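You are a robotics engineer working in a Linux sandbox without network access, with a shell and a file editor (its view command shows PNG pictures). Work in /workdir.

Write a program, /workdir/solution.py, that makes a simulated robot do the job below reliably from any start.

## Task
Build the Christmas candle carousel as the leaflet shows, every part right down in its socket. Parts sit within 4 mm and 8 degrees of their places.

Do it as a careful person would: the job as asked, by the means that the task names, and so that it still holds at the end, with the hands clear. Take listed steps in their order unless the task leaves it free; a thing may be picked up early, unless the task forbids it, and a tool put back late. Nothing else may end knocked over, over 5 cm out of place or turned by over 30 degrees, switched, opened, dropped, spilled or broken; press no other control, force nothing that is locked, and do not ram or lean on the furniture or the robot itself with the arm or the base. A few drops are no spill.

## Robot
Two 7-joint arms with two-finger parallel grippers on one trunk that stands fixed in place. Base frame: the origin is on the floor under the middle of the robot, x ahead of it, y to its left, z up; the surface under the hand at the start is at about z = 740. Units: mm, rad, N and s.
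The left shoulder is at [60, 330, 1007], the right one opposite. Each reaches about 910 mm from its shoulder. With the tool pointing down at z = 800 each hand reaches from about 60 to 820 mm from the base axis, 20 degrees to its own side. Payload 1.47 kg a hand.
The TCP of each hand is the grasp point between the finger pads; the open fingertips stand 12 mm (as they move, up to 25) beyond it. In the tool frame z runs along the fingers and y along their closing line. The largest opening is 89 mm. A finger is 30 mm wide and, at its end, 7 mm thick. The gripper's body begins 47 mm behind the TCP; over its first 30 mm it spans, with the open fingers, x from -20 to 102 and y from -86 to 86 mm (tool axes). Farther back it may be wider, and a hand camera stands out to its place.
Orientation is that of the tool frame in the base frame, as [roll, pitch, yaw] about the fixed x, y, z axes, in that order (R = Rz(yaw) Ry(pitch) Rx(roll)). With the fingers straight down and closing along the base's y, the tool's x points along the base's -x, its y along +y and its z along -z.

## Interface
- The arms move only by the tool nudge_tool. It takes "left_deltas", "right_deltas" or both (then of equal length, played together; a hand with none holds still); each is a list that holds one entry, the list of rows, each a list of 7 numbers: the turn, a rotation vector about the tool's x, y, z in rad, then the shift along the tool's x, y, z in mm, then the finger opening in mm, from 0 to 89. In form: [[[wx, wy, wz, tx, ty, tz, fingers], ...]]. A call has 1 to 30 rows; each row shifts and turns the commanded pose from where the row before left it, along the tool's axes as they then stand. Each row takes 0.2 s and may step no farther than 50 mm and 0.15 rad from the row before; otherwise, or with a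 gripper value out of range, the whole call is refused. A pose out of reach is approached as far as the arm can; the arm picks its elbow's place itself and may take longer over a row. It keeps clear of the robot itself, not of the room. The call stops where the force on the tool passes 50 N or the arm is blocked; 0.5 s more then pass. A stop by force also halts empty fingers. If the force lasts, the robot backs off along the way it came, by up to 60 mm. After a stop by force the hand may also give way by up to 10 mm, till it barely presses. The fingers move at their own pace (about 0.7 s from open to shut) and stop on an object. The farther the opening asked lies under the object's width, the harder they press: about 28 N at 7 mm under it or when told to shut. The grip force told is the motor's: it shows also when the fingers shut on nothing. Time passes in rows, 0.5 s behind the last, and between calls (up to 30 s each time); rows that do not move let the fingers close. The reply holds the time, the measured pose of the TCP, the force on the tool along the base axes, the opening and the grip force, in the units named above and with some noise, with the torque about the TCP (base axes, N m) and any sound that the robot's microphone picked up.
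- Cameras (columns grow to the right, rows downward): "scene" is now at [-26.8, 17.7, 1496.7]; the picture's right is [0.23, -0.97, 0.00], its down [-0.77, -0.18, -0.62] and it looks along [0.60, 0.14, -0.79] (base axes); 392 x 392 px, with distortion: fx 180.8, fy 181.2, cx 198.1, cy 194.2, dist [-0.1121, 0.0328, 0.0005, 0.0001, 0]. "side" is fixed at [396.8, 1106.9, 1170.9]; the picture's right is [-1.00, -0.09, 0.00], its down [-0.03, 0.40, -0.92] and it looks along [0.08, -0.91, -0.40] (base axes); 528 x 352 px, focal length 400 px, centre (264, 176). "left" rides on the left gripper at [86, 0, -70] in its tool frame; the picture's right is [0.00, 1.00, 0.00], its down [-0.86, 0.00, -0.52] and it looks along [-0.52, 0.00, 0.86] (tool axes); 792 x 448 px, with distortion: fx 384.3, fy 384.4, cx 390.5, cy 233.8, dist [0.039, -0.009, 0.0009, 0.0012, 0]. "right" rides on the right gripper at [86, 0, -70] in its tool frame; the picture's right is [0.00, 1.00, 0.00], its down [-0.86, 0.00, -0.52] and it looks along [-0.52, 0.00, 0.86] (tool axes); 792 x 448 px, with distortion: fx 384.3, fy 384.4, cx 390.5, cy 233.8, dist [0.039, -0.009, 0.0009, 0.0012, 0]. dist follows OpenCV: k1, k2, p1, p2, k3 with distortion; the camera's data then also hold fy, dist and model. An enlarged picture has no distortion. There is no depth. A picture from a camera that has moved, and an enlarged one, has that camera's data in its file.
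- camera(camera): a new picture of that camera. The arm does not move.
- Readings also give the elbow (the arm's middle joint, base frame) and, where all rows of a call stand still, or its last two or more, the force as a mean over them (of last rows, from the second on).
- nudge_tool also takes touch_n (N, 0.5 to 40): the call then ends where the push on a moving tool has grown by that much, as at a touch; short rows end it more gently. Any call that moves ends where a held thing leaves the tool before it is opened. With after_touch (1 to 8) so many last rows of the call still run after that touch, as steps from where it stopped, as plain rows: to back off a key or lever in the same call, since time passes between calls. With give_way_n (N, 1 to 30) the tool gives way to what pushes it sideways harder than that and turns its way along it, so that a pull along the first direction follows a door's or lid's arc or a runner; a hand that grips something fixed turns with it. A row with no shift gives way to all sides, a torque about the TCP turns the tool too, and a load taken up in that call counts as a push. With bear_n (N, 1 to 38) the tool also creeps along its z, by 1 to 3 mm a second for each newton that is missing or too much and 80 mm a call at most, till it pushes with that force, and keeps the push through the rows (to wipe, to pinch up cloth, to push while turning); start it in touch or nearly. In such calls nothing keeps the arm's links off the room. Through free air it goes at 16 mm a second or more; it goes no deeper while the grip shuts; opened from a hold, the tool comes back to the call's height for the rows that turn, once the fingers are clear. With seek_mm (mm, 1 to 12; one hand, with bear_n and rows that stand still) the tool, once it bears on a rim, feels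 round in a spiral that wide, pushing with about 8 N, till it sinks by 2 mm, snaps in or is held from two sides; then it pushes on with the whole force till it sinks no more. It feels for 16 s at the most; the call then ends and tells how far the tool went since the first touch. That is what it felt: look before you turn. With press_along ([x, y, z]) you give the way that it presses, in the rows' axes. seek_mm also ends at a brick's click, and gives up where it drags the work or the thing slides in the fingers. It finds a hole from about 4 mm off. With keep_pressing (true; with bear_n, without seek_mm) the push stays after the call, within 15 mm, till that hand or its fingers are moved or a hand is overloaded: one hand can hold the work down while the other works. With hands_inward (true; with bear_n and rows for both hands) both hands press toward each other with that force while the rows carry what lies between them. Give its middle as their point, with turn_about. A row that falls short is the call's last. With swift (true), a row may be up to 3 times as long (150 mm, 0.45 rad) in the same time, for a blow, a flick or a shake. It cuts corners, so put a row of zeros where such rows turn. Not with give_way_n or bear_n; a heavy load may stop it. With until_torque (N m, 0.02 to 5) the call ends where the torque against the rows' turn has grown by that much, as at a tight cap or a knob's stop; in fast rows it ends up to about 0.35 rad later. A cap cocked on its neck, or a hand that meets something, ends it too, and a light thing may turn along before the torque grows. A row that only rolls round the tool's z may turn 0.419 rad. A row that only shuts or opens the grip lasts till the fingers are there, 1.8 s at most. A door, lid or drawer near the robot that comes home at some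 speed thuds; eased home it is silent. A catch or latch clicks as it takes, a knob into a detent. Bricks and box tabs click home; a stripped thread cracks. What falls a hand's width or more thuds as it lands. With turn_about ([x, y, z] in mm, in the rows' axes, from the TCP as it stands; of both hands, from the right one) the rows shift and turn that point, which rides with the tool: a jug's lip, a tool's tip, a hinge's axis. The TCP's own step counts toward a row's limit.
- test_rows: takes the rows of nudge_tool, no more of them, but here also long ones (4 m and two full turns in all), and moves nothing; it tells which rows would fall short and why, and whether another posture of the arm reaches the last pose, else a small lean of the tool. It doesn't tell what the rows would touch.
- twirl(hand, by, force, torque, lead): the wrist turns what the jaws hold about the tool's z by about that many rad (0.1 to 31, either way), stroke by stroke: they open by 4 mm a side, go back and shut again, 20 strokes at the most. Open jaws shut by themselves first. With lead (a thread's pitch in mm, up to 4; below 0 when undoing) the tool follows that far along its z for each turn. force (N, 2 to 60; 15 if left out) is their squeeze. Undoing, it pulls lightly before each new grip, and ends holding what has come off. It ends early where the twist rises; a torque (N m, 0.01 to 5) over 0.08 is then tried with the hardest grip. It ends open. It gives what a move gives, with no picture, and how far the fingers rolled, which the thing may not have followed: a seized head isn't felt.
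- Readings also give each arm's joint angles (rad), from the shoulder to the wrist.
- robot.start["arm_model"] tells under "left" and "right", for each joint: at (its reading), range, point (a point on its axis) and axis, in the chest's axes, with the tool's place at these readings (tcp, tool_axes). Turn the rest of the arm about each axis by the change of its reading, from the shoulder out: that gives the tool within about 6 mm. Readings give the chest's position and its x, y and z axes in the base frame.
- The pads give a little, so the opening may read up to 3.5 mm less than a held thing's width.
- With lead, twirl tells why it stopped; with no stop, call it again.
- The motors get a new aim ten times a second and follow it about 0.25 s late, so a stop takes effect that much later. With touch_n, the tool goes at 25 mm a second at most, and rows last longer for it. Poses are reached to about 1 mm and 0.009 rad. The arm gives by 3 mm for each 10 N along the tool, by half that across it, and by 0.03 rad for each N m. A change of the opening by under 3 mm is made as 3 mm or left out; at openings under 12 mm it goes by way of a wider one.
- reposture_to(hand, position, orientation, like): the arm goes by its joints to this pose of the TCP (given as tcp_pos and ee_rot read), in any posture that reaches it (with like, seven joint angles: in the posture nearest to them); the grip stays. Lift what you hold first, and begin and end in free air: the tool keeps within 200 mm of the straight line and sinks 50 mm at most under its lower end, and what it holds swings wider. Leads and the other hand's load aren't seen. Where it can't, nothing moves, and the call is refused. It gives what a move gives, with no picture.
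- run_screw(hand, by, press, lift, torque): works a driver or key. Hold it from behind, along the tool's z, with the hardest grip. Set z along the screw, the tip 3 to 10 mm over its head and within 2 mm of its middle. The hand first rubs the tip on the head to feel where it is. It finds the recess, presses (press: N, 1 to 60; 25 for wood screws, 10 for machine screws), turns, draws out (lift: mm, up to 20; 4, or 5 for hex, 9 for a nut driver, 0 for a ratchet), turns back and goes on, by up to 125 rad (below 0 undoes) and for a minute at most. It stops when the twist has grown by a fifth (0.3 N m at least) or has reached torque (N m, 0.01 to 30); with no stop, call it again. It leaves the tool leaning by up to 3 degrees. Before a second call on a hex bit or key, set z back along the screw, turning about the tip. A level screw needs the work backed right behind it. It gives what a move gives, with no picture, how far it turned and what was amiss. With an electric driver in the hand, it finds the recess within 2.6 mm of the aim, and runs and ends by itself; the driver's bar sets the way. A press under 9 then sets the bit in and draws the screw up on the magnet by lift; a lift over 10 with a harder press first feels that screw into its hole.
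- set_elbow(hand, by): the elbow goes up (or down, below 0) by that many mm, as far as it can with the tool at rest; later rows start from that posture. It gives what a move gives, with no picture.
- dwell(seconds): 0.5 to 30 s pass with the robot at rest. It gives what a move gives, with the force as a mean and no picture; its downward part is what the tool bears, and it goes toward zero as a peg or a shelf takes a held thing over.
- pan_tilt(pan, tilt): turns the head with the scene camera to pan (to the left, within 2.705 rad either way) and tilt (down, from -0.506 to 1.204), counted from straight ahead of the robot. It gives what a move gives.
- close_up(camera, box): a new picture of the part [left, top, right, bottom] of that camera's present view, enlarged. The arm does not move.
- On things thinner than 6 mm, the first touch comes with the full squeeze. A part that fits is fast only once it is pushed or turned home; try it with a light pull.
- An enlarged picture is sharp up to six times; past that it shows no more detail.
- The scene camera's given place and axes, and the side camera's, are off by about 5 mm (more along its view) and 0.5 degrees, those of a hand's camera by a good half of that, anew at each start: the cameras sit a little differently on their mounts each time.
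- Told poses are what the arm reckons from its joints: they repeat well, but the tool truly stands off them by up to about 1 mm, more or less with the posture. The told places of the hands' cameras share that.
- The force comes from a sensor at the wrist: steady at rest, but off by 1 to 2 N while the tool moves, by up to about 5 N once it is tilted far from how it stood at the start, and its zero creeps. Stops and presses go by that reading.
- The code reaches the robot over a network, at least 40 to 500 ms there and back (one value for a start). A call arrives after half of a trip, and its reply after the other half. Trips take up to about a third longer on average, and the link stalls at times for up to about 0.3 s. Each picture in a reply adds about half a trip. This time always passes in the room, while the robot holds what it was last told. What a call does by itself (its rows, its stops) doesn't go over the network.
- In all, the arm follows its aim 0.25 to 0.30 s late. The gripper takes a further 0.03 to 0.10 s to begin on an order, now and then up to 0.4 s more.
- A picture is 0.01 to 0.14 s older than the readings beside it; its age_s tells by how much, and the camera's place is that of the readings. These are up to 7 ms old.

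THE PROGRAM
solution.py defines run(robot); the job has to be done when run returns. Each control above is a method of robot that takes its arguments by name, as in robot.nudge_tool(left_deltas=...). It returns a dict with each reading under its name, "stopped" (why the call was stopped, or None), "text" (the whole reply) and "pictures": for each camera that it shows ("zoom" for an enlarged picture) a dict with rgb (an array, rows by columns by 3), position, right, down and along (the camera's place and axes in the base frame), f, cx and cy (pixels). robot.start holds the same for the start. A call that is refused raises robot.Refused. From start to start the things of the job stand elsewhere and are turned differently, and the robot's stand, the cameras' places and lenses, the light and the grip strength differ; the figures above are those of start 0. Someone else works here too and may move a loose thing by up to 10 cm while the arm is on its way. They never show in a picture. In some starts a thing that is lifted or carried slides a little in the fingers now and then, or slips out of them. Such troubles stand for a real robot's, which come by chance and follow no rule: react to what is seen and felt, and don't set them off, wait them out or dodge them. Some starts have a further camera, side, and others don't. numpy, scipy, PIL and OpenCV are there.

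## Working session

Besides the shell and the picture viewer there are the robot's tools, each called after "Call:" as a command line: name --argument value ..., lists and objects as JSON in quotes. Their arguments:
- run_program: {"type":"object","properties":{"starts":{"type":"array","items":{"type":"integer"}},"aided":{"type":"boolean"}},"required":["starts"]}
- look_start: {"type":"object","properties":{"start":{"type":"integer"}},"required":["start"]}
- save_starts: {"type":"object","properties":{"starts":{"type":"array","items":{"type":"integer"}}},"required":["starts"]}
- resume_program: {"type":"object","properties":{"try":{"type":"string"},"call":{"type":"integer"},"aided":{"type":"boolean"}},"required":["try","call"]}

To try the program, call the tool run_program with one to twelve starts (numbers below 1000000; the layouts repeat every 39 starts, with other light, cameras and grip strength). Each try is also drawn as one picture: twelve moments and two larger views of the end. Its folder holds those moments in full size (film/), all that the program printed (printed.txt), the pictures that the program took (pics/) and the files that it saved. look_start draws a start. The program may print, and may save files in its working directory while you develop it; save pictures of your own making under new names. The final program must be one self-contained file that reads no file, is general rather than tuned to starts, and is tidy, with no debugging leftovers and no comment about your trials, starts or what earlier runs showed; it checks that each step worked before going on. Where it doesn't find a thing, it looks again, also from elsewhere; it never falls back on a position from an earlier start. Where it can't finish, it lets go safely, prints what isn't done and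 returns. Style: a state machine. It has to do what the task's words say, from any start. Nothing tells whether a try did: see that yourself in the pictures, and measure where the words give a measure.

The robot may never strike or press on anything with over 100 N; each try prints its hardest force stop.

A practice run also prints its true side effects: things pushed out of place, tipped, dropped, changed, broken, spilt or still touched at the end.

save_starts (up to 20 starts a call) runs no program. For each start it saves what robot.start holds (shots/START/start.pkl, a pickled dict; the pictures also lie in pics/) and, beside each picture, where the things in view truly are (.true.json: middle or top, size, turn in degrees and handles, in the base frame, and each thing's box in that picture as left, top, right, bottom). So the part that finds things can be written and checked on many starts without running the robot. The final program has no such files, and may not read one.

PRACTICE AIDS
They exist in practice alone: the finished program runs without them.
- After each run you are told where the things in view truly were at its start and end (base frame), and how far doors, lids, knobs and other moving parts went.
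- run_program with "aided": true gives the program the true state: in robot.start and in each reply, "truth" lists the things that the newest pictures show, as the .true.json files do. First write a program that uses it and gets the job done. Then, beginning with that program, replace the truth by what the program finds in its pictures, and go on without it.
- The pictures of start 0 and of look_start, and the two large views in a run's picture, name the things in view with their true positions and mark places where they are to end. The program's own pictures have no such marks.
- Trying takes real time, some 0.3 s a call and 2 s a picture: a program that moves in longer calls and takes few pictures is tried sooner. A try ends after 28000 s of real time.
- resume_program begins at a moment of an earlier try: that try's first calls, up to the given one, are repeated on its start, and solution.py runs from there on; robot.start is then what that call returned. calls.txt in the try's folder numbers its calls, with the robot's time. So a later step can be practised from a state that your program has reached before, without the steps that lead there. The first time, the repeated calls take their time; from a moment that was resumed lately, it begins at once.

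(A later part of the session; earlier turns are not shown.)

```bash
cd /workdir && grep -c RESUMES solution.py && tail -3 solution.py | cut -c1-200 && cat devrun.py
```

```text
6
RESUMES[363.9]=(187, 'SURVEY', 'eJzVvHlclNf1+M/mhvu+xAWjKG4ooLj7jKKOiituuKAOMDAg2/PMIG4osi8iICoq4gYquKAiuCA46Tnd9zZt0zZNmzZp2rRNm7Zp06Tb99zz3BkHIYbP6/dPf+QVvPM859x7z/uee+8593mGDI/wLm5ublEJJqtVdQv3pPKq

STOP=lambda job,state: job.built>=job.__dict__.setdefault('b0',job.built)+5
import pickle,io,base64,zlib,time,traceback
DBG=1
np.set_printoptions(precision=2,suppress=True,linewidth=200)
NOTES=open('notes.txt','w'); _print=print
def note(*a): _print(*[x[:17] if isinstance(x,str) and x.startswith('stopped in') and 'as much as' in x else x for x in a],flush=True,file=NOTES)
def print(*a): note('!!',*a); _print(f'[{REC.calls}]',*[str(x)[:1500 if 'Traceback' in str(x) else 130] for x in a],flush=True)
KINDS_BY_NAME={k.name:k for k in Scene.KINDS}
class Recorder:
    def __init__(s,robot,calls=0): s.robot=robot; s.start=robot.start; s.Refused=robot.Refused; s.log=[]; s.calls=calls; s.points=[]; s.t0=time.time()
    def __getattr__(s,name):
        def call(**kw):
            try: r=getattr(s.robot,name)(**kw)
            except s.Refused as e: s.calls+=1; s.log.append((name,kw,str(e))); raise
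            s.calls+=1; k=dict(r); k['pictures']={c:{**p,'rgb':cv2.imencode('.png',p['rgb'])[1]} for c,p in r.get('pictures',{}).items()}
            s.log.append((name,kw,k)); return r
        return call
def freeze(job):
    class P(pickle.Pickler):
        def persistent_id(s,o):
            if isinstance(o,Kind): return ('kind',o.name)
            if o is REC: return ('robot',)
            if isinstance(o,State): return ('state',o.name)
            if isinstance(o,type) and globals().get(o.__name__) is o and o.__name__!='Rotation' and o.__name__!='cKDTree': return ('class',o.__name__)
            if isinstance(o,np.ndarray) and o.ndim==3 and o.dtype==np.uint8: return ('blank',o.shape)
    b=io.BytesIO(); P(b,2).dump(job); return zlib.compress(b.getvalue())
def thaw(data):
    class U(pickle.Unpickler):
        def persistent_load(s,p):
            return {'kind':lambda:KINDS_BY_NAME[p[1]],'robot':lambda:REC,'state':lambda:State[p[1]],'class':lambda:globals()[p[1]],'blank':lambda:np.zeros(p[1],np.uint8)}[p[0]]()
    return U(io.BytesIO(zlib.decompress(data))).load()
def checkpoint(job,state):
    note(f'[{REC.calls}] {state.name} t={job.arms[0].readings["time_s"]:.0f} real={time.time()-REC.t0:.0f}')
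    REC.points.append((REC.calls,state.name,freeze(job)))
    if STOP and STOP(job,state): raise SystemExit
RESUMES={}; STOP=None; _run=run
def run(robot):
    global REC
    RESUME=RESUMES[min(RESUMES,key=lambda t:abs(t-robot.start['time_s']))] if RESUMES else None
    REC=Recorder(robot,RESUME[0] if RESUME else 0); first=REC.calls
    try:
        if RESUME:
            job,state=thaw(base64.b64decode(RESUME[2])),State[RESUME[1]]
            [a.__dict__.setdefault('parking',frame(PARKING[a.side],tool_axes(0))) for a in job.arms]; job.__dict__.setdefault('begun',True); job.scene.__dict__.setdefault('upset',job.setbacks>0)
            assert all(norm(np.array(robot.start[a.side+'_tcp_pos'])-a.pose[:3,3])<2 for a in job.arms),'wrong checkpoint'
            while state is not State.DONE: checkpoint(job,state); state=job.step(state)
        else: _run(REC)
    except SystemExit: pass
    except Exception: print(traceback.format_exc())
    finally: pickle.dump((first,REC.log,REC.points,dict(robot.start)),open('log.pkl','wb'))
```

Call:
resume_program --try "028_start64" --call 663

```text
start 64: the program ran to its end; ended at 2006 s after 331 calls; force stops 0; side effects: none; picture: runs/038_start64/film.png
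truly, at the start (base frame, mm): carousel base middle [655.0, 128.0, 761.0], turned 169.0 degrees; carousel post middle [700.0, 482.0, 814.0], turned -65.0 degrees; small red candle middle [657.0, 462.0, 783.0], turned -65.0 degrees; carousel post middle [720.0, 440.0, 814.0], turned -65.0 degrees; small red candle middle [676.0, 420.0, 783.0], turned -65.0 degrees; carousel post middle [739.0, 398.0, 814.0], turned -65.0 degrees; small red candle middle [695.0, 378.0, 783.0], turned -65.0 degrees; carousel post middle [758.0, 357.0, 814.0], turned -65.0 degrees; small red candle middle [715.0, 336.0, 783.0], turned -65.0 degrees; carousel turntable middle [464.0, 337.0, 837.0], turned -86.0 degrees; little fir tree middle [437.0, 138.0, 769.0], turned 69.0 degrees; little fir tree middle [502.0, -72.0, 769.0], turned -70.0 degrees; little fir tree middle [398.0, -169.0, 769.0], turned 43.0 degrees; carousel cross middle [520.0, 514.0, 746.0], turned -41.0 degrees; carousel hub middle [458.0, 23.0, 750.0], turned 161.0 degrees; carousel vane middle [487.0, -179.0, 746.0], turned -104.0 degrees
truly, at the end (base frame, mm): carousel base middle [612.0, 152.0, 761.0], turned 177.0 degrees; carousel post middle [566.0, 203.0, 829.0], turned -92.0 degrees; small red candle middle [697.0, 148.0, 798.0], turned -22.0 degrees; carousel post middle [663.0, 198.0, 829.0], turned -139.0 degrees; small red candle middle [528.0, 156.0, 798.0], turned 116.0 degrees; carousel post middle [658.0, 101.0, 829.0], turned 72.0 degrees; small red candle middle [616.0, 237.0, 798.0], turned 87.0 degrees; carousel post middle [561.0, 106.0, 829.0], turned -90.0 degrees; small red candle middle [608.0, 67.0, 798.0], turned -100.0 degrees; carousel turntable middle [613.0, 152.0, 852.0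], turned -105.0 degrees; little fir tree middle [590.0, 130.0, 820.0], turned -32.0 degrees; little fir tree middle [643.0, 144.0, 819.0], turned -57.0 degrees; little fir tree middle [605.0, 182.0, 820.0], turned 158.0 degrees; carousel cross middle [612.0, 152.0, 890.0], turned -93.0 degrees; carousel hub middle [614.0, 151.0, 941.0], turned -165.0 degrees; carousel vane middle [681.0, 170.0, 950.0], turned 15.0 degrees
[679] SLIDE: the fingers did not shut on the vane at [896, -124, 747]
[712] CHOOSE: no hand can take a vane to its seat
[747] PICK: the vane at [538, 792, 769] is not where it was
[788] SLIDE: the fingers did not shut on the vane at [907, -115, 753]
[861] RELEASE: the vane at [689, -81, 755] is not where it was
[994] The carousel is built.
```

Call:
resume_program --try "028_start60" --call 688

```text
start 60: the program ran to its end; ended at 1436 s after 125 calls; force stops 0; side effects: none; picture: runs/039_start60/film.png
truly, at the start (base frame, mm): carousel base middle [623.0, 100.0, 761.0], turned -97.0 degrees; carousel post middle [705.0, 425.0, 814.0], turned -101.0 degrees; small red candle middle [658.0, 434.0, 783.0], turned -101.0 degrees; carousel post middle [697.0, 379.0, 814.0], turned -101.0 degrees; small red candle middle [649.0, 388.0, 783.0], turned -101.0 degrees; carousel post middle [688.0, 334.0, 814.0], turned -101.0 degrees; small red candle middle [641.0, 343.0, 783.0], turned -101.0 degrees; carousel post middle [680.0, 289.0, 814.0], turned -101.0 degrees; small red candle middle [633.0, 298.0, 783.0], turned -101.0 degrees; carousel turntable middle [432.0, 217.0, 832.0], turned 175.0 degrees; little fir tree middle [425.0, 98.0, 769.0], turned 170.0 degrees; little fir tree middle [444.0, -145.0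, 769.0], turned 82.0 degrees; little fir tree middle [435.0, -76.0, 769.0], turned 157.0 degrees; carousel cross middle [504.0, 471.0, 746.0], turned -58.0 degrees; carousel hub middle [462.0, -236.0, 750.0], turned 72.0 degrees; carousel vane middle [589.0, -396.0, 746.0], turned 7.0 degrees
truly, at the end (base frame, mm): carousel base middle [556.0, 45.0, 761.0], turned -105.0 degrees; carousel post middle [496.0, 11.0, 829.0], turned 164.0 degrees; small red candle middle [474.0, 67.0, 798.0], turned 64.0 degrees; carousel post middle [521.0, 105.0, 829.0], turned -135.0 degrees; small red candle middle [638.0, 23.0, 798.0], turned -177.0 degrees; carousel post middle [615.0, 80.0, 829.0], turned -165.0 degrees; small red candle middle [578.0, 128.0, 798.0], turned -84.0 degrees; carousel post middle [590.0, -15.0, 829.0], turned 180.0 degrees; small red candle middle [534.0, -37.0, 798.0], turned 174.0 degrees; carousel turntable middle [556.0, 45.0, 852.0], turned 167.0 degrees; little fir tree middle [549.0, 15.0, 819.0], turned -157.0 degrees; little fir tree middle [533.0, 66.0, 820.0], turned -165.0 degrees; little fir tree middle [586.0, 54.0, 820.0], turned -130.0 degrees; carousel cross middle [556.0, 45.0, 890.0], turned -105.0 degrees; carousel hub middle [555.0, 44.0, 941.0], turned 91.0 degrees; carousel vane middle [615.0, 80.0, 951.0], turned 31.0 degrees
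[725] RELEASE: the vane at [705, -450, 755] is not where it was
[813] The carousel is built.
```

Call:
resume_program --try "033_start86" --call 72

```text
start 86: the program ran to its end; ended at 529 s after 197 calls; force stops 0; side effects: none; picture: runs/040_start86/film.png
truly, at the start (base frame, mm): carousel base middle [698.0, 68.0, 761.0], turned -94.0 degrees; carousel post middle [776.0, 450.0, 814.0], turned -100.0 degrees; small red candle middle [728.0, 458.0, 783.0], turned -100.0 degrees; carousel post middle [768.0, 404.0, 814.0], turned -100.0 degrees; small red candle middle [721.0, 412.0, 783.0], turned -100.0 degrees; carousel post middle [760.0, 359.0, 814.0], turned -100.0 degrees; small red candle middle [713.0, 367.0, 783.0], turned -100.0 degrees; carousel post middle [752.0, 314.0, 814.0], turned -100.0 degrees; small red candle middle [705.0, 322.0, 783.0], turned -100.0 degrees; carousel turntable middle [508.0, 192.0, 832.0], turned 70.0 degrees; little fir tree middle [845.0, -4.0, 769.0], turned 65.0 degrees; little fir tree middle [499.0, -341.0, 769.0], turned 88.0 degrees; little fir tree middle [519.0, -9.0, 769.0], turned 19.0 degrees; carousel cross middle [589.0, 524.0, 746.0], turned -2.0 degrees; carousel hub middle [564.0, -251.0, 750.0], turned 14.0 degrees; carousel vane middle [523.0, -130.0, 746.0], turned -133.0 degrees
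truly, at the end (base frame, mm): carousel base middle [627.0, 77.0, 761.0], turned -99.0 degrees; carousel post middle [776.0, 450.0, 814.0], turned -100.0 degrees; small red candle middle [728.0, 458.0, 783.0], turned -100.0 degrees; carousel post middle [667.0, 21.0, 829.0], turned -177.0 degrees; small red candle middle [720.0, 412.0, 783.0], turned -100.0 degrees; carousel post middle [760.0, 359.0, 814.0], turned -100.0 degrees; small red candle middle [713.0, 367.0, 783.0], turned -100.0 degrees; carousel post middle [752.0, 314.0, 814.0], turned -100.0 degrees; small red candle middle [705.0, 322.0, 783.0], turned -100.0 degrees; carousel turntable middle [624.0, 76.0, 852.0], turned 4.0 degrees; little fir tree middle [599.0, 60.0, 818.0], turned 12.0 degrees; little fir tree middle [623.0, 108.0, 820.0], turned 79.0 degrees; little fir tree middle [652.0, 63.0, 820.0], turned -171.0 degrees; carousel cross middle [589.0, 524.0, 746.0], turned -2.0 degrees; carousel hub middle [564.0, -251.0, 750.0], turned 14.0 degrees; carousel vane middle [523.0, -130.0, 746.0], turned -133.0 degrees
```

Call:
resume_program --try "033_start97" --call 187

```text
start 97: the program ran to its end; ended at 718 s after 177 calls; force stops 0; side effects: none; picture: runs/041_start97/film.png
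truly, at the start (base frame, mm): carousel base middle [652.0, 41.0, 761.0], turned -94.0 degrees; carousel post middle [752.0, 396.0, 814.0], turned -70.0 degrees; small red candle middle [707.0, 380.0, 783.0], turned -70.0 degrees; carousel post middle [768.0, 352.0, 814.0], turned -70.0 degrees; small red candle middle [723.0, 336.0, 783.0], turned -70.0 degrees; carousel post middle [783.0, 309.0, 814.0], turned -70.0 degrees; small red candle middle [738.0, 293.0, 783.0], turned -70.0 degrees; carousel post middle [799.0, 266.0, 814.0], turned -70.0 degrees; small red candle middle [753.0, 250.0, 783.0], turned -70.0 degrees; carousel turntable middle [615.0, 323.0, 823.0], turned -2.0 degrees; little fir tree middle [469.0, -308.0, 769.0], turned 74.0 degrees; little fir tree middle [462.0, -261.0, 769.0], turned 83.0 degrees; little fir tree middle [501.0, 89.0, 769.0], turned 178.0 degrees; carousel cross middle [576.0, 469.0, 746.0], turned 82.0 degrees; carousel hub middle [488.0, -394.0, 750.0], turned 97.0 degrees; carousel vane middle [484.0, -63.0, 746.0], turned -82.0 degrees
truly, at the end (base frame, mm): carousel base middle [626.0, 137.0, 761.0], turned -94.0 degrees; carousel post middle [574.0, 92.0, 829.0], turned -91.0 degrees; small red candle middle [708.0, 377.0, 783.0], turned -73.0 degrees; carousel post middle [580.0, 189.0, 829.0], turned 175.0 degrees; small red candle middle [723.0, 334.0, 783.0], turned -71.0 degrees; carousel post middle [678.0, 182.0, 829.0], turned -165.0 degrees; small red candle middle [738.0, 291.0, 783.0], turned -71.0 degrees; carousel post middle [671.0, 85.0, 829.0], turned 35.0 degrees; small red candle middle [754.0, 248.0, 783.0], turned -71.0 degrees; carousel turntable middle [626.0, 137.0, 852.0],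 turned -35.0 degrees; little fir tree middle [596.0, 140.0, 819.0], turned -111.0 degrees; little fir tree middle [644.0, 163.0, 819.0], turned 68.0 degrees; little fir tree middle [639.0, 109.0, 820.0], turned -126.0 degrees; carousel cross middle [626.0, 137.0, 890.0], turned -4.0 degrees; carousel hub middle [488.0, -394.0, 750.0], turned 97.0 degrees; carousel vane middle [484.0, -63.0, 746.0], turned -82.0 degrees
```

```bash
cd /workdir && grep -v -E '^   (travel|settle|miss|in |hold|found|down|grip|lifted|drawn|felt)' runs/038_start64/notes.txt | cut -c1-420 | head -70
```

```text
[663] CHOOSE t=1214 real=0
[663] PICK t=1214 real=6
   plan vane at [894, -123, 747] right SLIDE 18 lean 52 cost 9.8
[676] SLIDE t=1243 real=25
   pinched 0.0 [ 0.6 -1.4 -0.7] 46
!! SLIDE: the fingers did not shut on the vane at [896, -124, 747]
[679] RECOVER t=1245 real=28
[681] SURVEY t=1250 real=30
   review vane at [896, -124, 747] [-0.5  0.3 -9.2] 0.57 0.48
   review tree at [643, 144, 819] [ 0.  -0.1  0.9] 0.59 0.65
   review tree at [591, 131, 819] [-0.4 -0.1 -0.9] 0.66 0.75
   scene leaflet at [931, 223, 870]; base at [613, 153, 760]; turntable at [613, 151, 852]*; cross at [613, 154, 890]*; post rack at [707, 410, 749]; vane rack at [630, -167, 751]; post at [658, 102, 829]*; post at [663, 199, 828]*; post at [561, 107, 828]*; post at [566, 204, 827]*; candle at [698, 148, 799]*; candle at [608, 68, 797]*; candle at [617, 238, 799]*; candle at [528, 157, 797]*; hub at [612, 151, 943]*;
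[712] CHOOSE t=1305 real=94
!! CHOOSE: no hand can take a vane to its seat
[712] RECOVER t=1305 real=94
[712] SURVEY t=1305 real=94
   posture [-0.17  0.    0.17 -0.01 -0.    0.01 -0.  ]
   posture [-0.35 -0.    0.34 -0.    0.01  0.   -0.  ]
   scene leaflet at [931, 222, 872]; base at [611, 153, 761]; turntable at [612, 153, 853]*; cross at [612, 153, 890]*; post rack at [706, 410, 751]; vane rack at [630, -166, 751]; post at [657, 101, 830]*; post at [662, 199, 829]*; post at [560, 106, 829]*; post at [565, 204, 829]*; candle at [697, 148, 800]*; candle at [607, 68, 798]*; candle at [615, 238, 800]*; candle at [526, 157, 799]*; hub at [612, 152, 941]*;
[741] CHOOSE t=1379 real=166
[741] PICK t=1379 real=169
   plan vane at [538, 792, 769] left SET_DOWN 15.8 lean -150 cost 8.0
!! PICK: the vane at [538, 792, 769] is not where it was
[747] RECOVER t=1427 real=197
[749] SURVEY t=1432 real=199
   review cross at [613, 152, 889] [-0.4  0.2  1.5] 0.66 0.92
   review vane at [538, 792, 769] [ 0.5 -0.8  0.3] 0.44 0.0
   review tree at [642, 145, 820] [ 0.2 -0.   0.8] 0.73 0.67
   review tree at [590, 132, 819] [-0.2 -0.   0.1] 0.84 0.6
   scene leaflet at [931, 222, 873]; base at [612, 153, 761]; turntable at [612, 153, 853]*; cross at [613, 152, 889]*; post rack at [706, 409, 750]; vane rack at [629, -167, 750]; post at [658, 101, 829]*; post at [663, 199, 828]*; post at [561, 106, 828]*; post at [566, 203, 828]*; candle at [698, 148, 799]*; candle at [608, 67, 798]*; candle at [616, 238, 799]*; candle at [527, 157, 798]*; hub at [612, 151, 941]*;
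[776] CHOOSE t=1478 real=262
[776] PICK t=1478 real=267
   plan vane at [906, -114, 752] right SLIDE 18 lean 173 cost 11.1
[785] SLIDE t=1528 real=295
   pinched 0.0 [ 0.3 -1.1  1.9] 34
!! SLIDE: the fingers did not shut on the vane at [907, -115, 753]
[788] RECOVER t=1530 real=298
[790] SURVEY t=1535 real=301
   review vane at [907, -115, 753] [ 5.6  1.6 -0.8] 0.37 0.46
   review tree at [590, 131, 821] [ 0.  -0.1  0.4] 0.69 0.64
   scene leaflet at [929, 222, 873]; base at [611, 152, 761]; turntable at [612, 153, 854]*; cross at [612, 152, 891]*; post rack at [706, 409, 750]; vane rack at [630, -166, 751]; post at [657, 101, 830]*; post at [662, 199, 828]*; post at [560, 106, 829]*; post at [565, 204, 828]*; candle at [697, 148, 799]*; candle at [607, 67, 798]*; candle at [616, 238, 799]*; candle at [527, 157, 798]*; hub at [612, 151, 941]*;
[821] CHOOSE t=1590 real=369
[821] PICK t=1590 real=373
   plan vane at [924, -99, 752] right SLIDE 18 lean 146 cost 17.1
[830] SLIDE t=1640 real=398
   pinched 12.6 [ 1.1 -1.   2.7] 60
   slid 12.6 [ 0.6 -1.   0.1] None
[835] RELEASE t=1650 real=407
[841] CHOOSE t=1657 real=412
[841] PICK t=1657 real=417
   plan vane at [789, -82, 753] right SLIDE 18 lean 14 cost 3.1
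[851] SLIDE t=1680 real=432
   pinched 1.9 [ 1.  -0.6  2.6] 34
   slid 1.9 [ 0.6 -0.4  0. ] None
[856] RELEASE t=1688 real=441
!! RELEASE: the vane at [689, -81, 755] is not where it was
[861] RECOVER t=1694 real=446
[863] SURVEY t=1699 real=449
   posture [ 0.16 -0.   -0.15 -0.   -0.01  0.    0.01]
   review cross at [613, 153, 891] [-0.6 -0.2 -0.5] 0.67 0.93
   review vane at [563, 198, 957] [-0.  -0.1 -0.3] 0.67 0.87
   review vane at [689, -81, 755] [ 1.  -6.  -2.7] 0.4 0.35
   review tree at [604, 182, 818] [ 0.1 -0.  -1.3] 0.66 0.75
   scene leaflet at [928, 223, 876]; base at [612, 153, 761]; turntable at [612, 153, 852]*; cross at [613, 153, 891]*; post rack at [706, 409, 750]; vane rack at [630, -167, 750]; post at [658, 102, 829]*; post at [663, 199, 828]*; post at [561, 107, 829]*; post at [565, 204, 828]*; candle at [698, 149, 799]*; candle at [608, 68, 798]*; candle at [616, 238, 799]*; candle at [527, 157, 799]*; hub at [612, 150, 942]*;
[892] CHOOSE t=1747 real=512
[892] PICK t=1747 real=512
   plan vane at [690, -95, 750] left FLIP 23.4 lean 150 cost 3.3
[902] CHOOSE t=1797 real=541
[902] PICK t=1797 real=553
   plan vane at [689, -102, 747] right SET_DOWN 10.7 lean -10 cost 5.5
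```

```bash
cd /workdir && cat src/e_find.py
```

```text
# ---------------------------------------------------------------- finding things on the table

TABLE_Z = 740.0
ON_TABLE = (0.01, 0.01, 1.0, 20.0, 20.0, 1.0)
ANYHOW = (0.1, 0.1, 0.2, 8.0, 8.0, 3.0)
UNSEEN = 255


class Chart:
    """The views laid over one another as seen from above, at any height over the table."""

    CELL = 2.5
    CORNER = np.array([100.0, -800.0])
    SHAPE = (720, 440)

    def __init__(self, views, known=(), table=None, screens=()):
        self.views = views
        self.pictures = [view.materials.copy() for view in views]
        self.levels = {}
        self.off_table = np.zeros(self.SHAPE, bool)
        if table is not None:
            corners = np.round((table - self.CORNER) / self.CELL).astype(np.int32)
            self.off_table = cv2.polylines(cv2.fillConvexPoly(np.ones(self.SHAPE), corners, 0), [corners], True, 0, 16) > 0
        for view, picture in zip(views, self.pictures):
            picture[view.cover([*view.screens, *screens]).any(0)] = UNSEEN
        self.leave_out(known)

    def leave_out(self, bodies):
        """Blanks these bodies, but not what lies on them in other colours."""
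        for view, picture in zip(self.views, self.pictures):
            picture[np.take_along_axis(view.cover(bodies), view.materials[None], 0)[0]] = UNSEEN
        self.levels.clear()

    def place(self, cells):
        return self.CORNER + self.CELL * np.asarray(cells, float)

    def warp(self, view, picture, height):
        to_world = np.array([[self.CELL, 0, self.CORNER[0]], [0, self.CELL, self.CORNER[1]],
                             [0, 0, TABLE_Z + height], [0, 0, 1]])
        K = np.array([[view.f, 0, view.centre[0]], [0, view.f, view.centre[1]], [0, 0, 1]])
        H = K @ inv(view.T)[:3] @ to_world
        flat_view = cv2.warpPerspective(picture, H, self.SHAPE[::-1], flags=cv2.INTER_NEAREST | cv2.WARP_INVERSE_MAP,
                                        borderValue=UNSEEN)
        rows, columns = np.ogrid[:self.SHAPE[0], :self.SHAPE[1]]
        flat_view[H[2, 0] * columns + H[2, 1] * rows + H[2, 2] < 20] = UNSEEN
        return flat_view

    def level(self, height):
        """For each material, the share of the views that show it in each cell."""
        if height not in self.levels:
            stack = np.array([self.warp(v, p, height) for v, p in zip(self.views, self.pictures)])
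            stack[:, self.off_table] = UNSEEN
            seen = np.maximum(np.sum(stack != UNSEEN, 0), 1)
            self.levels[height] = [(np.sum(stack == m, 0) / seen).astype(np.float32) for m in range(DARK)]
        return self.levels[height]

    def table(self):
        """The table top's outline."""
        green = cv2.morphologyEx((self.level(0)[TABLE] > 0.6).astype(np.uint8), cv2.MORPH_OPEN, np.ones((7, 7)))
        outlines, _ = cv2.findContours(green, cv2.RETR_EXTERNAL, cv2.CHAIN_APPROX_SIMPLE)
        largest = max(map(cv2.contourArea, outlines))
        corners = np.vstack([o[:, 0] for o in outlines if cv2.contourArea(o) > 0.03 * largest])
        return cv2.convexHull(self.place(corners).astype(np.float32))[:, 0]

    def matches(self, mesh, rest, height, period, count):
        """The best places (score, pose) for a mesh that rests so, judged at this height."""
        points, face = mesh.surface(1.5)
        points, material = apply(rest, points), mesh.material[face]
        order = np.argsort(points[:, 2])
        order = order[points[order, 2] < height + 25]
        points, material = points[order], material[order]
        middle = (points.max(0) + points.min(0)) / 2 * [1, 1, 0]
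        extent = np.linalg.norm((points - middle)[:, :2], axis=1).max()
        half = int(extent / self.CELL) + 5
        shares = self.level(height)
        best, best_yaw = np.full(self.SHAPE, -1, np.float32), np.zeros(self.SHAPE, np.float32)
        for yaw in np.linspace(0, period, int(period * extent / 9) + 1, endpoint=False):
            cells = np.round(((points - middle) @ rot(Z * yaw).T)[:, :2] / self.CELL).astype(int) + half
            plan = np.zeros((2 * half + 1,) * 2, np.uint8)
            plan[cells[:, 1], cells[:, 0]] = material
            rim = (cv2.dilate(plan, np.ones((7, 7))) > 0) & (cv2.dilate(plan, np.ones((3, 3))) == 0)
            areas = np.bincount(plan.ravel(), minlength=DARK)[:DARK] * (np.arange(DARK) != TABLE)
            weights = np.sqrt(areas) / np.sqrt(areas).sum()
            score = 0
            for m in np.nonzero(areas > 0.03 * areas.sum())[0]:
                kernel = (plan == m) * weights[m] / areas[m] - (m == areas.argmax()) * 0.7 * rim / rim.sum()
                score = score + cv2.filter2D(shares[m], -1, kernel.astype(np.float32))
            best_yaw[score > best] = yaw
            best = np.maximum(best, score)
        found = []
        for _ in range(count):
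            row, column = np.unravel_index(best.argmax(), self.SHAPE)
            pose = flat(*self.place((column, row)), TABLE_Z, best_yaw[row, column]) @ frame(-middle) @ rest
            found.append((float(best[row, column]), pose))
            cv2.circle(best, (int(column), int(row)), 7, -1, -1)
        return found

    def agreement(self, poses, points, material):
        """For each pose, how well the points show in their own colours; each material counts about alike."""
        weight = np.bincount(material)[material] ** -0.7
        world, score = carried(poses, points), np.zeros(len(poses))
        for view, picture in zip(self.views, self.pictures):
            if view.inside(view.project(world.mean((0, 1)))):
                u, v = np.moveaxis(np.clip(np.round(view.project(world)).astype(int), 0, view.size - 1), -1, 0)
                score += ((picture[v, u] == material) + 0.4 * (picture[v, u] == UNSEEN)) @ weight
        return score

    def best_lean(self, pose):
        """A leaning turntable turned and shifted to where its disc and its shaft show."""
        points, face = TURNTABLE.mesh.surface(6)
        material, disc = TURNTABLE.mesh.material[face], apply(pose, (0, 0, 27))
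        poses = np.array([shifted(turned(pose, Z * yaw, disc), (x, y, 0)) for yaw in np.arange(0, 2 * PI, 0.07)
                          for x in range(-6, 7, 3) for y in range(-6, 7, 3)])
        return poses[self.agreement(poses, points[material != RED], material[material != RED]).argmax()]

    def best_tumble(self, kind, pose):
        """A part that may lie on something or lean on it, rolled, tilted and raised to where it shows."""
        random, mesh = np.random.default_rng(0), kind.mesh
        points, face = mesh.surface(5)
        roll = 4 * X * (kind is VANE)
        poses = np.array([pose @ turned(np.eye(4), roll * random.normal(), NECK) for _ in range(30)])
        for scale in 0.8 ** np.arange(12):
            turns = Rotation.from_rotvec(random.normal(0, 0.25 * scale, (16 * len(poses), 3))).as_matrix()
            poses = np.repeat(poses, 16, 0)
            middles = carried(poses, mesh.middle[None])[:, 0] + random.normal(0, 8 * scale, (len(poses), 3))
            poses[:, :3, :3] = turns @ poses[:, :3, :3]
            poses[:, :3, 3] = middles - poses[:, :3, :3] @ mesh.middle
            poses[:, 2, 3] += np.maximum(0, TABLE_Z - carried(poses, points)[..., 2].min(1))
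            poses = poses[np.argsort(-self.agreement(poses, points, mesh.material[face]))[:30]]
        return poses[0]


def likeness(mesh, pose, views, others=()):
    """The share of the mesh's visible surface that shows in its own colours, and how much of it is seen."""
    points, face = mesh.surface(3 if mesh.radius < 100 else 6)
    points, normals, material = apply(pose, points), mesh.normal[face] @ pose[:3, :3].T, mesh.material[face]
    agree, total = 0, 0
    for view in views:
        seen = apply(inv(view.T), points)
        facing = np.sum(normals * unit(view.T[:3, 3] - points), 1) > 0.4
        k = np.nonzero(facing & (material != DARK) & (seen[:, 2] > 20) & view.inside(view.pixels(seen)))[0]
        k = k[~view.hidden(seen[k], [(mesh, pose), *others, *view.screens])]
        u, v = np.round(view.pixels(seen[k])).astype(int).T
        agree, total = agree + np.sum(view.materials[v, u] == material[k]), total + len(k)
    return agree / max(total, 1), total / len(points)


def sighting(view, mesh, pose, others, reach):
    """The mesh's edges in a view whose camera may still be off, or None if it does not show well."""
    start = slide_to_edges(view, mesh, pose, (0, 0, 0, 20, 20, 1), reach, others)
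    fit = fit_pose(mesh, start, [view], (0.02, 0.02, 0.05, reach, reach, 4), 0.4 * reach, others)
    return fit.matches[0] if fit.share > 0.65 and fit.points > 50 else None


def finger_sighting(view):
    bare = copy.copy(view)
    bare.screens = [block_behind_fingers(view)]
    match = sighting(bare, finger_mesh(view.gap, pieces=3), view.tool, [], 5)
    return match and (view, *match[1:])


def block_behind_fingers(view):
    tip = fingertip(view.gap)
    return Mesh(block((-16, 16), (-70, 70), (tip - 45, tip - 28), DARK)), view.tool


def adjust_cameras(bodies, views):
    """Corrects the cameras' mounts so that all views agree on the fingers and on the bodies (mesh, pose).

    Each view may itself be off a little, as the told poses are. Returns the bodies' poses.
    """
    spread = []

    def unknown(turn, shift):
        spread.append(np.r_[np.broadcast_to(turn, 3), np.broadcast_to(shift, 3)])
        return len(spread) - 1

    starts = [frame((*pose[:2, 3], TABLE_Z), rot(swing(pose[:3, 2], Z)) @ pose[:3, :3]) for _, pose in bodies]
    of_body = [unknown((0.003, 0.003, 1), (30, 30, 0.3)) for _ in bodies]
    of_camera = {view.camera: unknown(0.006, 2.5) for view in views}
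    of_fingers = {view.camera: unknown(0.004, 0.25) for view in views}
    sightings = []
    for view in views:
        c, j = of_camera[view.camera], unknown(0.001, 0.5)
        sightings.append((finger_sighting(view), view.tool, of_fingers[view.camera], unknown(1e-4, 0.1), c))
        for k, (mesh, pose) in enumerate(bodies):
            sightings.append((sighting(view, mesh, pose, bodies[:k] + bodies[k + 1:], 10), starts[k], of_body[k], j, c))
    spread = np.array(spread)
    x = np.zeros_like(spread)

    def motion(k):
        return frame(x[k, 3:], rot(x[k, :3]))

    for scale in (20, 10, 5, 2, 1, 0.7, 0.7, 0.7):
        information, pull = np.diag(1 / spread.ravel() ** 2), -(x / spread ** 2).ravel()
        for match, start, k, j, c in sightings:
            if match:
                view, points, normal, target, clear, _ = match
                T = inv(view.told @ motion(j) @ motion(c)) @ start @ motion(k)
                seen = apply(T, points)
                miss, slope = edge_misses(view, seen, normal, target)
                of_eye = -np.c_[np.cross(seen, slope), slope]
                J = np.c_[np.cross(points, slope @ T[:3, :3]), slope @ T[:3, :3], of_eye, of_eye]
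                weight = clear / (1 + (miss / scale) ** 2) ** 2 / 2
                columns = (6 * np.array([[k], [j], [c]]) + np.arange(6)).ravel()
                information[np.ix_(columns, columns)] += J.T @ (J * weight[:, None])
                pull[columns] += J.T @ (miss * weight)
        x += np.linalg.solve(information, pull).reshape(-1, 6)
    for camera, c in of_camera.items():
        camera.correction = motion(c)
    return [start @ motion(k) for start, k in zip(starts, of_body)]


def edge_strength(view, mesh, pose, others):
    _, _, points, directions = contour(view, mesh, pose, others, count=200)
    if len(points) == 0:
        return 0.0
    uv, normal = edge_normals(view, pose, points, directions)
    step = max(1.0, 0.8 * view.scale_at(pose[:3, 3]))
    change = view.sample(uv + step * normal, round(step)) - view.sample(uv - step * normal, round(step))
    return np.minimum(np.linalg.norm(change, axis=1), 0.15).mean()


def best_spin(kind, pose, views, others):
    """The pose turned about its own axis to where its rings or holes meet the pictures' edges."""
    poses = [pose @ flat(0, 0, 0, a) for a in np.arange(-kind.period / 2, kind.period / 2, 0.085)]
    return max(poses, key=lambda T: sum(edge_strength(view, kind.mesh, T, others) for view in views))


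def vane_rests(pose):
    """A vane in each of its rests with its blade where this pose has it; they look much alike."""
    blade = NECK + 65 * X
    place = flat(*apply(pose, blade)[:2], TABLE_Z, bearing_of(pose[:3, 0]))
    return [place @ shifted(rest, -apply(rest, blade) * [1, 1, 0]) for rest, _ in VANE.rests]


def best_views(mesh, pose, views, others):
    amounts = [likeness(mesh, pose, [view], others)[1] for view in views]
    return [views[k] for k in np.argsort(amounts)[::-1][:3] if amounts[k] > max(0.4 * max(amounts), 0.02)]


def lying_on(block, kind, views, others):
    """The likeliest poses of a part on a wooden block, where its colour does not show it but its edges do."""
    views, rest = best_views(*block.body, views, others), kind.rests[-1][0]
    length, _, top = block.kind.mesh.V.max(0)
    centred = shifted(rest, -apply(rest, kind.mesh.middle) * [1, 1, 0])
    poses = [slide_to_edges(view, kind.mesh, block.pose @ flat(x, 0, top, yaw) @ centred, (0, 0, 0, 20, 20, 1), 30, others)
             for view in views[:1] for x in (-0.6 * length, 0, 0.6 * length) for yaw in np.arange(0, PI, 0.07)]
    return sorted(poses, key=lambda pose: sum(edge_strength(view, kind.mesh, pose, others) for view in views))[-6:]


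def locate(kind, pose, views, others, spread, reach, pivot=None):
    """Fits a thing near this pose in the views that show it best. Returns the fit and its likeness."""
    best = best_views(kind.mesh, pose, views, others)
    if not best:
        return Fit(pose), 0.0
    guesses, fits = [(pose, spread, 0)], []
    if kind is VANE and apply(pose, kind.mesh.V)[:, 2].min() < TABLE_Z + 6:
        guesses = [(rest, (0.015, 0.015, 0.2, 8, 8, 0.5), 0.1) for rest in vane_rests(pose)]
        if all(angle_between(rest[:3, 2], pose[:3, 2]) > 0.15 for rest in vane_rests(pose)):
            guesses.append((pose, ANYHOW, 0))
    for pose, spread, favour in guesses:
        start = slide_to_edges(best[0], kind.mesh, pose, spread, reach, others)
        if kind in (HUB, TURNTABLE):
            starts = [start]
            if kind is TURNTABLE:
                starts += [turned(T, tilt * heading(k * PI / 3), apply(T, 12 * Z))
                           for T, tilt in ((pose, 0.07), (start, 0.04)) for k in range(6)]
            rough = [fit_pose(kind.mesh, T, best, spread, 4, others, pivot, pose) for T in starts]
            start = pose = best_spin(kind, max(rough, key=lambda fit: fit.share).pose, best, others)
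        fits += [(fit_pose(kind.mesh, T, best, spread, width, others, pivot, pose), favour)
                 for T, width in ((pose, 2.5), (start, 0.6 * reach + 1))]
    fit, _ = max(fits, key=lambda entry: entry[0].share + entry[1])
    return fit, likeness(kind.mesh, fit.pose, best, others)[0]


def nearest_fit(kind, seat, pose):
    """The seat turned about its axis as near to the pose as the part's shape allows."""
    yaw = bearing_of((inv(seat) @ pose)[:3, 0])
    return seat @ flat(0, 0, 0, yaw - wrap(yaw, kind.period) if kind in (CROSS, VANE) else yaw)


def misfit(kind, seat, pose):
    """How far a part is from sitting in a seat, in mm and rad."""
    error = inv(nearest_fit(kind, seat, pose)) @ pose
    return norm(error[:3, 3]), norm(rotvec(error[:3, :3]))


class Thing:
    """A thing on the table; a part that is built in also knows its holder and which seat of it it has."""

    def __init__(self, kind, pose):
        self.kind, self.pose = kind, pose
        self.holder, self.seat = None, None

    def __str__(self):
        return f'{self.kind.name} at {self.middle.round().astype(int).tolist()}'

    @property
    def spread(self):
        """How far its pose may be off, by the way in which it stands."""
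        if self.holder and self.kind not in (TURNTABLE, HUB):
            return (0.02, 0.02, 0.05, 2, 2, 3) if self.kind is CROSS else (0.04, 0.04, 0.05, 0.6, 0.6, 3)
        standing = self.pose[2, 2] > 0.998 and self.pose[2, 3] < TABLE_Z + 3 and self.kind is not TURNTABLE
        return (0.005, 0.005, 0.2, 8, 8, 0.8) if standing else (0.04, 0.04, 0.2, 8, 8, 1)

    @property
    def pivot(self):
        return 0 * Z if self.holder else self.kind.mesh.middle

    @property
    def pin_up(self):
        return self.kind is VANE and self.pose[2, 2] < -0.3

    @property
    def body(self):
        return self.kind.mesh, self.pose

    @property
    def middle(self):
        return apply(self.pose, self.kind.mesh.middle)

    def points(self, spacing=4):
        return apply(self.pose, self.kind.mesh.surface(spacing)[0])


class Scene:
    """Everything that is known to stand on the table. It is upset once a step has gone wrong."""

    KINDS = (LEAFLET, BASE, TURNTABLE, CROSS, POST_RACK, VANE_RACK, POST, CANDLE, STAND, HUB, VANE, TREE)

    def __init__(self):
        self.things = []
        self.table = None
        self.upset = False

    def all(self, kind):
        return [thing for thing in self.things if thing.kind is kind]

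    def one(self, kind):
        return next(iter(self.all(kind)), None)

    def missing(self):
        return [kind for kind in self.KINDS if len(self.all(kind)) < kind.count]

    def bodies(self, *without):
        return [thing.body for thing in self.things if thing not in without]

    def cloud(self, *without):
        return np.vstack([np.zeros((1, 3))] + [thing.points(12 if thing.kind is LEAFLET else 4)
                                               for thing in self.things if thing not in without])

    def riders(self, holder):
        return [rider for thing in self.things if thing.holder is holder for rider in (thing, *self.riders(thing))]

    def move(self, thing, pose):
        """Gives a thing a new pose; what is built into it goes along."""
        motion = pose @ inv(thing.pose)
        for rider in self.riders(thing):
            rider.pose = motion @ rider.pose
        thing.pose = pose

    def forget(self, thing):
        gone = [thing, *self.riders(thing)]
        self.things = [other for other in self.things if other not in gone]

    def loose(self, kind):
        return [thing for thing in self.all(kind) if thing.seat is None]

    def wanting(self):
        """How many parts of each kind are still to be built in, in the leaflet's order."""
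        counts = {kind: kind.count - sum(thing.seat is not None for thing in self.all(kind)) for kind in SEATS}
        return {kind: count for kind, count in counts.items() if count}

    def free_seats(self, kind):
        """The poses of the seats for this kind that are still empty, by their numbers."""
        holder = self.one(SEATS[kind].holder) if kind in SEATS else None
        if not holder or not (holder.holder or holder.kind is BASE):
            return {}
        taken = [thing.seat for thing in self.all(kind)]
        return {k: holder.pose @ pose for k, pose in enumerate(SEATS[kind].poses) if k not in taken}

    def assign(self, thing, slack=1.0):
        """Notes the seat in which a part sits, if it does."""
        thing.holder, thing.seat = None, None
        for k, seat in self.free_seats(thing.kind).items():
            distance, angle = misfit(thing.kind, seat, thing.pose)
            if distance < 3.2 * slack and angle < 0.11 * slack:
                thing.holder, thing.seat = self.one(SEATS[thing.kind].holder), k

    def built_over(self, thing):
        """Whether other parts keep this one from being taken out again."""
        return bool(self.riders(thing)) or thing.kind in (POST, TREE) and any(t.holder for t in self.all(CROSS))

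    def on_table(self, point):
        """How far this point lies inside the table's outline."""
        return cv2.pointPolygonTest(self.table, (float(point[0]), float(point[1])), True)

    def is_new(self, kind, pose):
        middle = apply(pose, kind.mesh.middle)
        return self.on_table(middle) > -5 and all(norm(thing.middle - middle) > 12 for thing in self.things)

    def rack_of(self, thing):
        """The rack in which a part stands, if it does."""
        return next((rack for rack in self.things for kind, slot in rack.kind.slots
                     if kind is thing.kind and norm((rack.pose @ slot - thing.pose)[:3, 3]) < 10), None)

    def half_in(self, thing):
        """The number of the seat in which a part stands without being right down, if it does."""
        for k, seat in self.free_seats(thing.kind).items():
            offset = (inv(seat) @ thing.pose)[:3, 3]
            if norm(offset[:2]) < 4 and offset[2] < 0.7 * SEATS[thing.kind].depth and seat[:3, 2] @ thing.pose[:3, 2] > 0.98:
                return k
        return None

    def relocate(self, thing, views, reach):
        """Fits a known thing anew. Once vanes cover the hub's holes, it is they that show how it is turned."""
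        others, vanes = self.bodies(thing), self.riders(thing) if thing.kind is HUB else []
        if len(vanes) < 3:
            return locate(thing.kind, thing.pose, views, others, thing.spread, reach, thing.pivot)
        rotor = Mesh(*[(apply(inv(thing.pose) @ part.pose, vertices), faces, material)
                       for part in (thing, *vanes) for vertices, faces, material in part.kind.mesh.pieces])
        rest = self.bodies(thing, *vanes)
        views = best_views(rotor, thing.pose, views, rest)
        fits = [fit_pose(rotor, thing.pose @ flat(0, 0, 0, spin), views, thing.spread, 5, rest, thing.pivot)
                for spin in np.arange(-0.5, 0.51, 0.1)]
        pose = max(fits, key=lambda fit: fit.share).pose
        others = rest + [(VANE.mesh, pose @ inv(thing.pose) @ vane.pose) for vane in vanes]
        fit = fit_pose(HUB.mesh, pose, views, (0.04, 0.04, 0.01, 8, 8, 1), 2, others, thing.pivot)
        return fit, likeness(HUB.mesh, fit.pose, views, others)[0]

    def review(self, views, *held):
        """Looks for each thing where it was, and forgets it if it is no longer there."""
        for thing in sorted(self.things, key=lambda thing: self.KINDS.index(thing.kind)):
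            others, seated = self.bodies(thing), thing.holder is not None
            if thing not in self.things or thing in held or likeness(*thing.body, views, others)[1] < 0.1:
                continue
            fit, alike = self.relocate(thing, views, 5)
            (fit.share < 0.7 or alike < 0.7) and note('   review', thing, (fit.pose - thing.pose)[:3, 3].round(1), round(fit.share, 2), round(alike, 2))  # DBG
            if min(fit.share, alike) > (0.7 if thing.kind in SEATS else 0.55):
                before = thing.pose
                self.move(thing, fit.pose)
                if not self.built_over(thing):
                    self.assign(thing, 1.25 if seated else 1)
                if seated and thing.holder and thing.kind not in (TURNTABLE, CROSS, HUB):
                    thing.pose = before
            elif not seated or fit.share + alike < 0.7:
                self.forget(thing)

    def candidates(self, kind, chart):
        """Lists of poses in which to look for a kind of thing, each with how far off and how likely they are."""
        slots = [rack.pose @ slot for rack in self.things for held, slot in rack.kind.slots if held is kind]
        yield [*self.free_seats(kind).values(), *slots], (0.03, 0.03, 0.03, 2, 2, 1), 3, 0.15
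        for rest, height in kind.rests:
            wanted = kind.count - len(self.all(kind))
            if wanted:
                upright = rest[2, 2] > 0.999
                matches = chart.matches(kind.mesh, rest, height, kind.period if upright else 2 * PI, wanted + 2)
                poses = [pose for score, pose in matches if score > 0.3]
                if kind is TURNTABLE and not upright:
                    poses = [chart.best_lean(pose) for pose in poses[:2]]
                if kind is LEAFLET:
                    poses = [pose if pose[0, 0] > 0 else pose @ flat(193, 0, 0, PI) for pose in poses]
                loose = kind is TURNTABLE or not upright
                yield poses, (0.06, 0.06, 0.3, 8, 8, 2) if loose else ON_TABLE, 25 if kind is LEAFLET else 8, 0
        rests = kind.rests[::2] if kind is TURNTABLE else kind.rests[-1:] if kind in SEATS else []
        for (rest, height), lift in itertools.product(rests, (0, 20)):
            wanted = kind.count - len(self.all(kind))
            if wanted:
                matches = chart.matches(kind.mesh, shifted(rest, lift * Z), height + lift, 2 * PI, wanted + 1)
                poses = [chart.best_tumble(kind, pose) for score, pose in matches if score > 0.2]
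                yield poses + [pose @ turned(np.eye(4), PI * X, NECK) for pose in poses if kind is VANE], ANYHOW, 5, -0.1
        for block in self.all(POST_RACK) + self.all(VANE_RACK) + self.all(STAND) if kind is POST else ():
            if kind in self.missing():
                yield lying_on(block, kind, chart.views, self.bodies(block)), ANYHOW, 4, -0.1

    def search(self, views):
        """Adds the missing things that the views show; a poor fit is taken only if no better one turns up."""
        chart = Chart(views, self.bodies(), self.table, [leaflet.body for leaflet in self.all(LEAFLET)])
        for kind in self.missing():
            found = []
            for poses, spread, reach, favour in self.candidates(kind, chart):
                for pose in poses:
                    if self.is_new(kind, pose) and likeness(kind.mesh, pose, views, self.bodies())[0] > 0.35:
                        fit, alike = locate(kind, pose, views, self.bodies(), spread, reach)
                        DBG > 1 and note('   ', kind.name, fit.pose[:3, 3].round(1), round(fit.share, 2), round(alike, 2), fit.points)  # DBG
                        if fit.share > (0.5 if kind in SEATS else 0.4) and alike > 0.65 and fit.points > 15:
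                            found.append((fit.share + alike + favour, fit.pose))
                self.adopt(kind, [entry for entry in found if entry[0] > 1.65], chart)
            self.adopt(kind, found, chart)
        for turntable in self.loose(TURNTABLE) if STAND in self.missing() else ():
            if turntable.pose[2, 2] > 0.99:  # its disc hides the stand in which it is stuck
                self.things.append(Thing(STAND, flat(*turntable.pose[:2, 3], TABLE_Z)))

    def adopt(self, kind, found, chart):
        for merit, pose in sorted(found, key=lambda entry: -entry[0]):
            if kind in self.missing() and self.is_new(kind, pose):
                self.things.append(Thing(kind, pose))
                merit < 1.6 and note('   weak', self.things[-1], round(merit, 2))  # DBG
                self.assign(self.things[-1])
                chart.leave_out([(kind.mesh, pose)])
```

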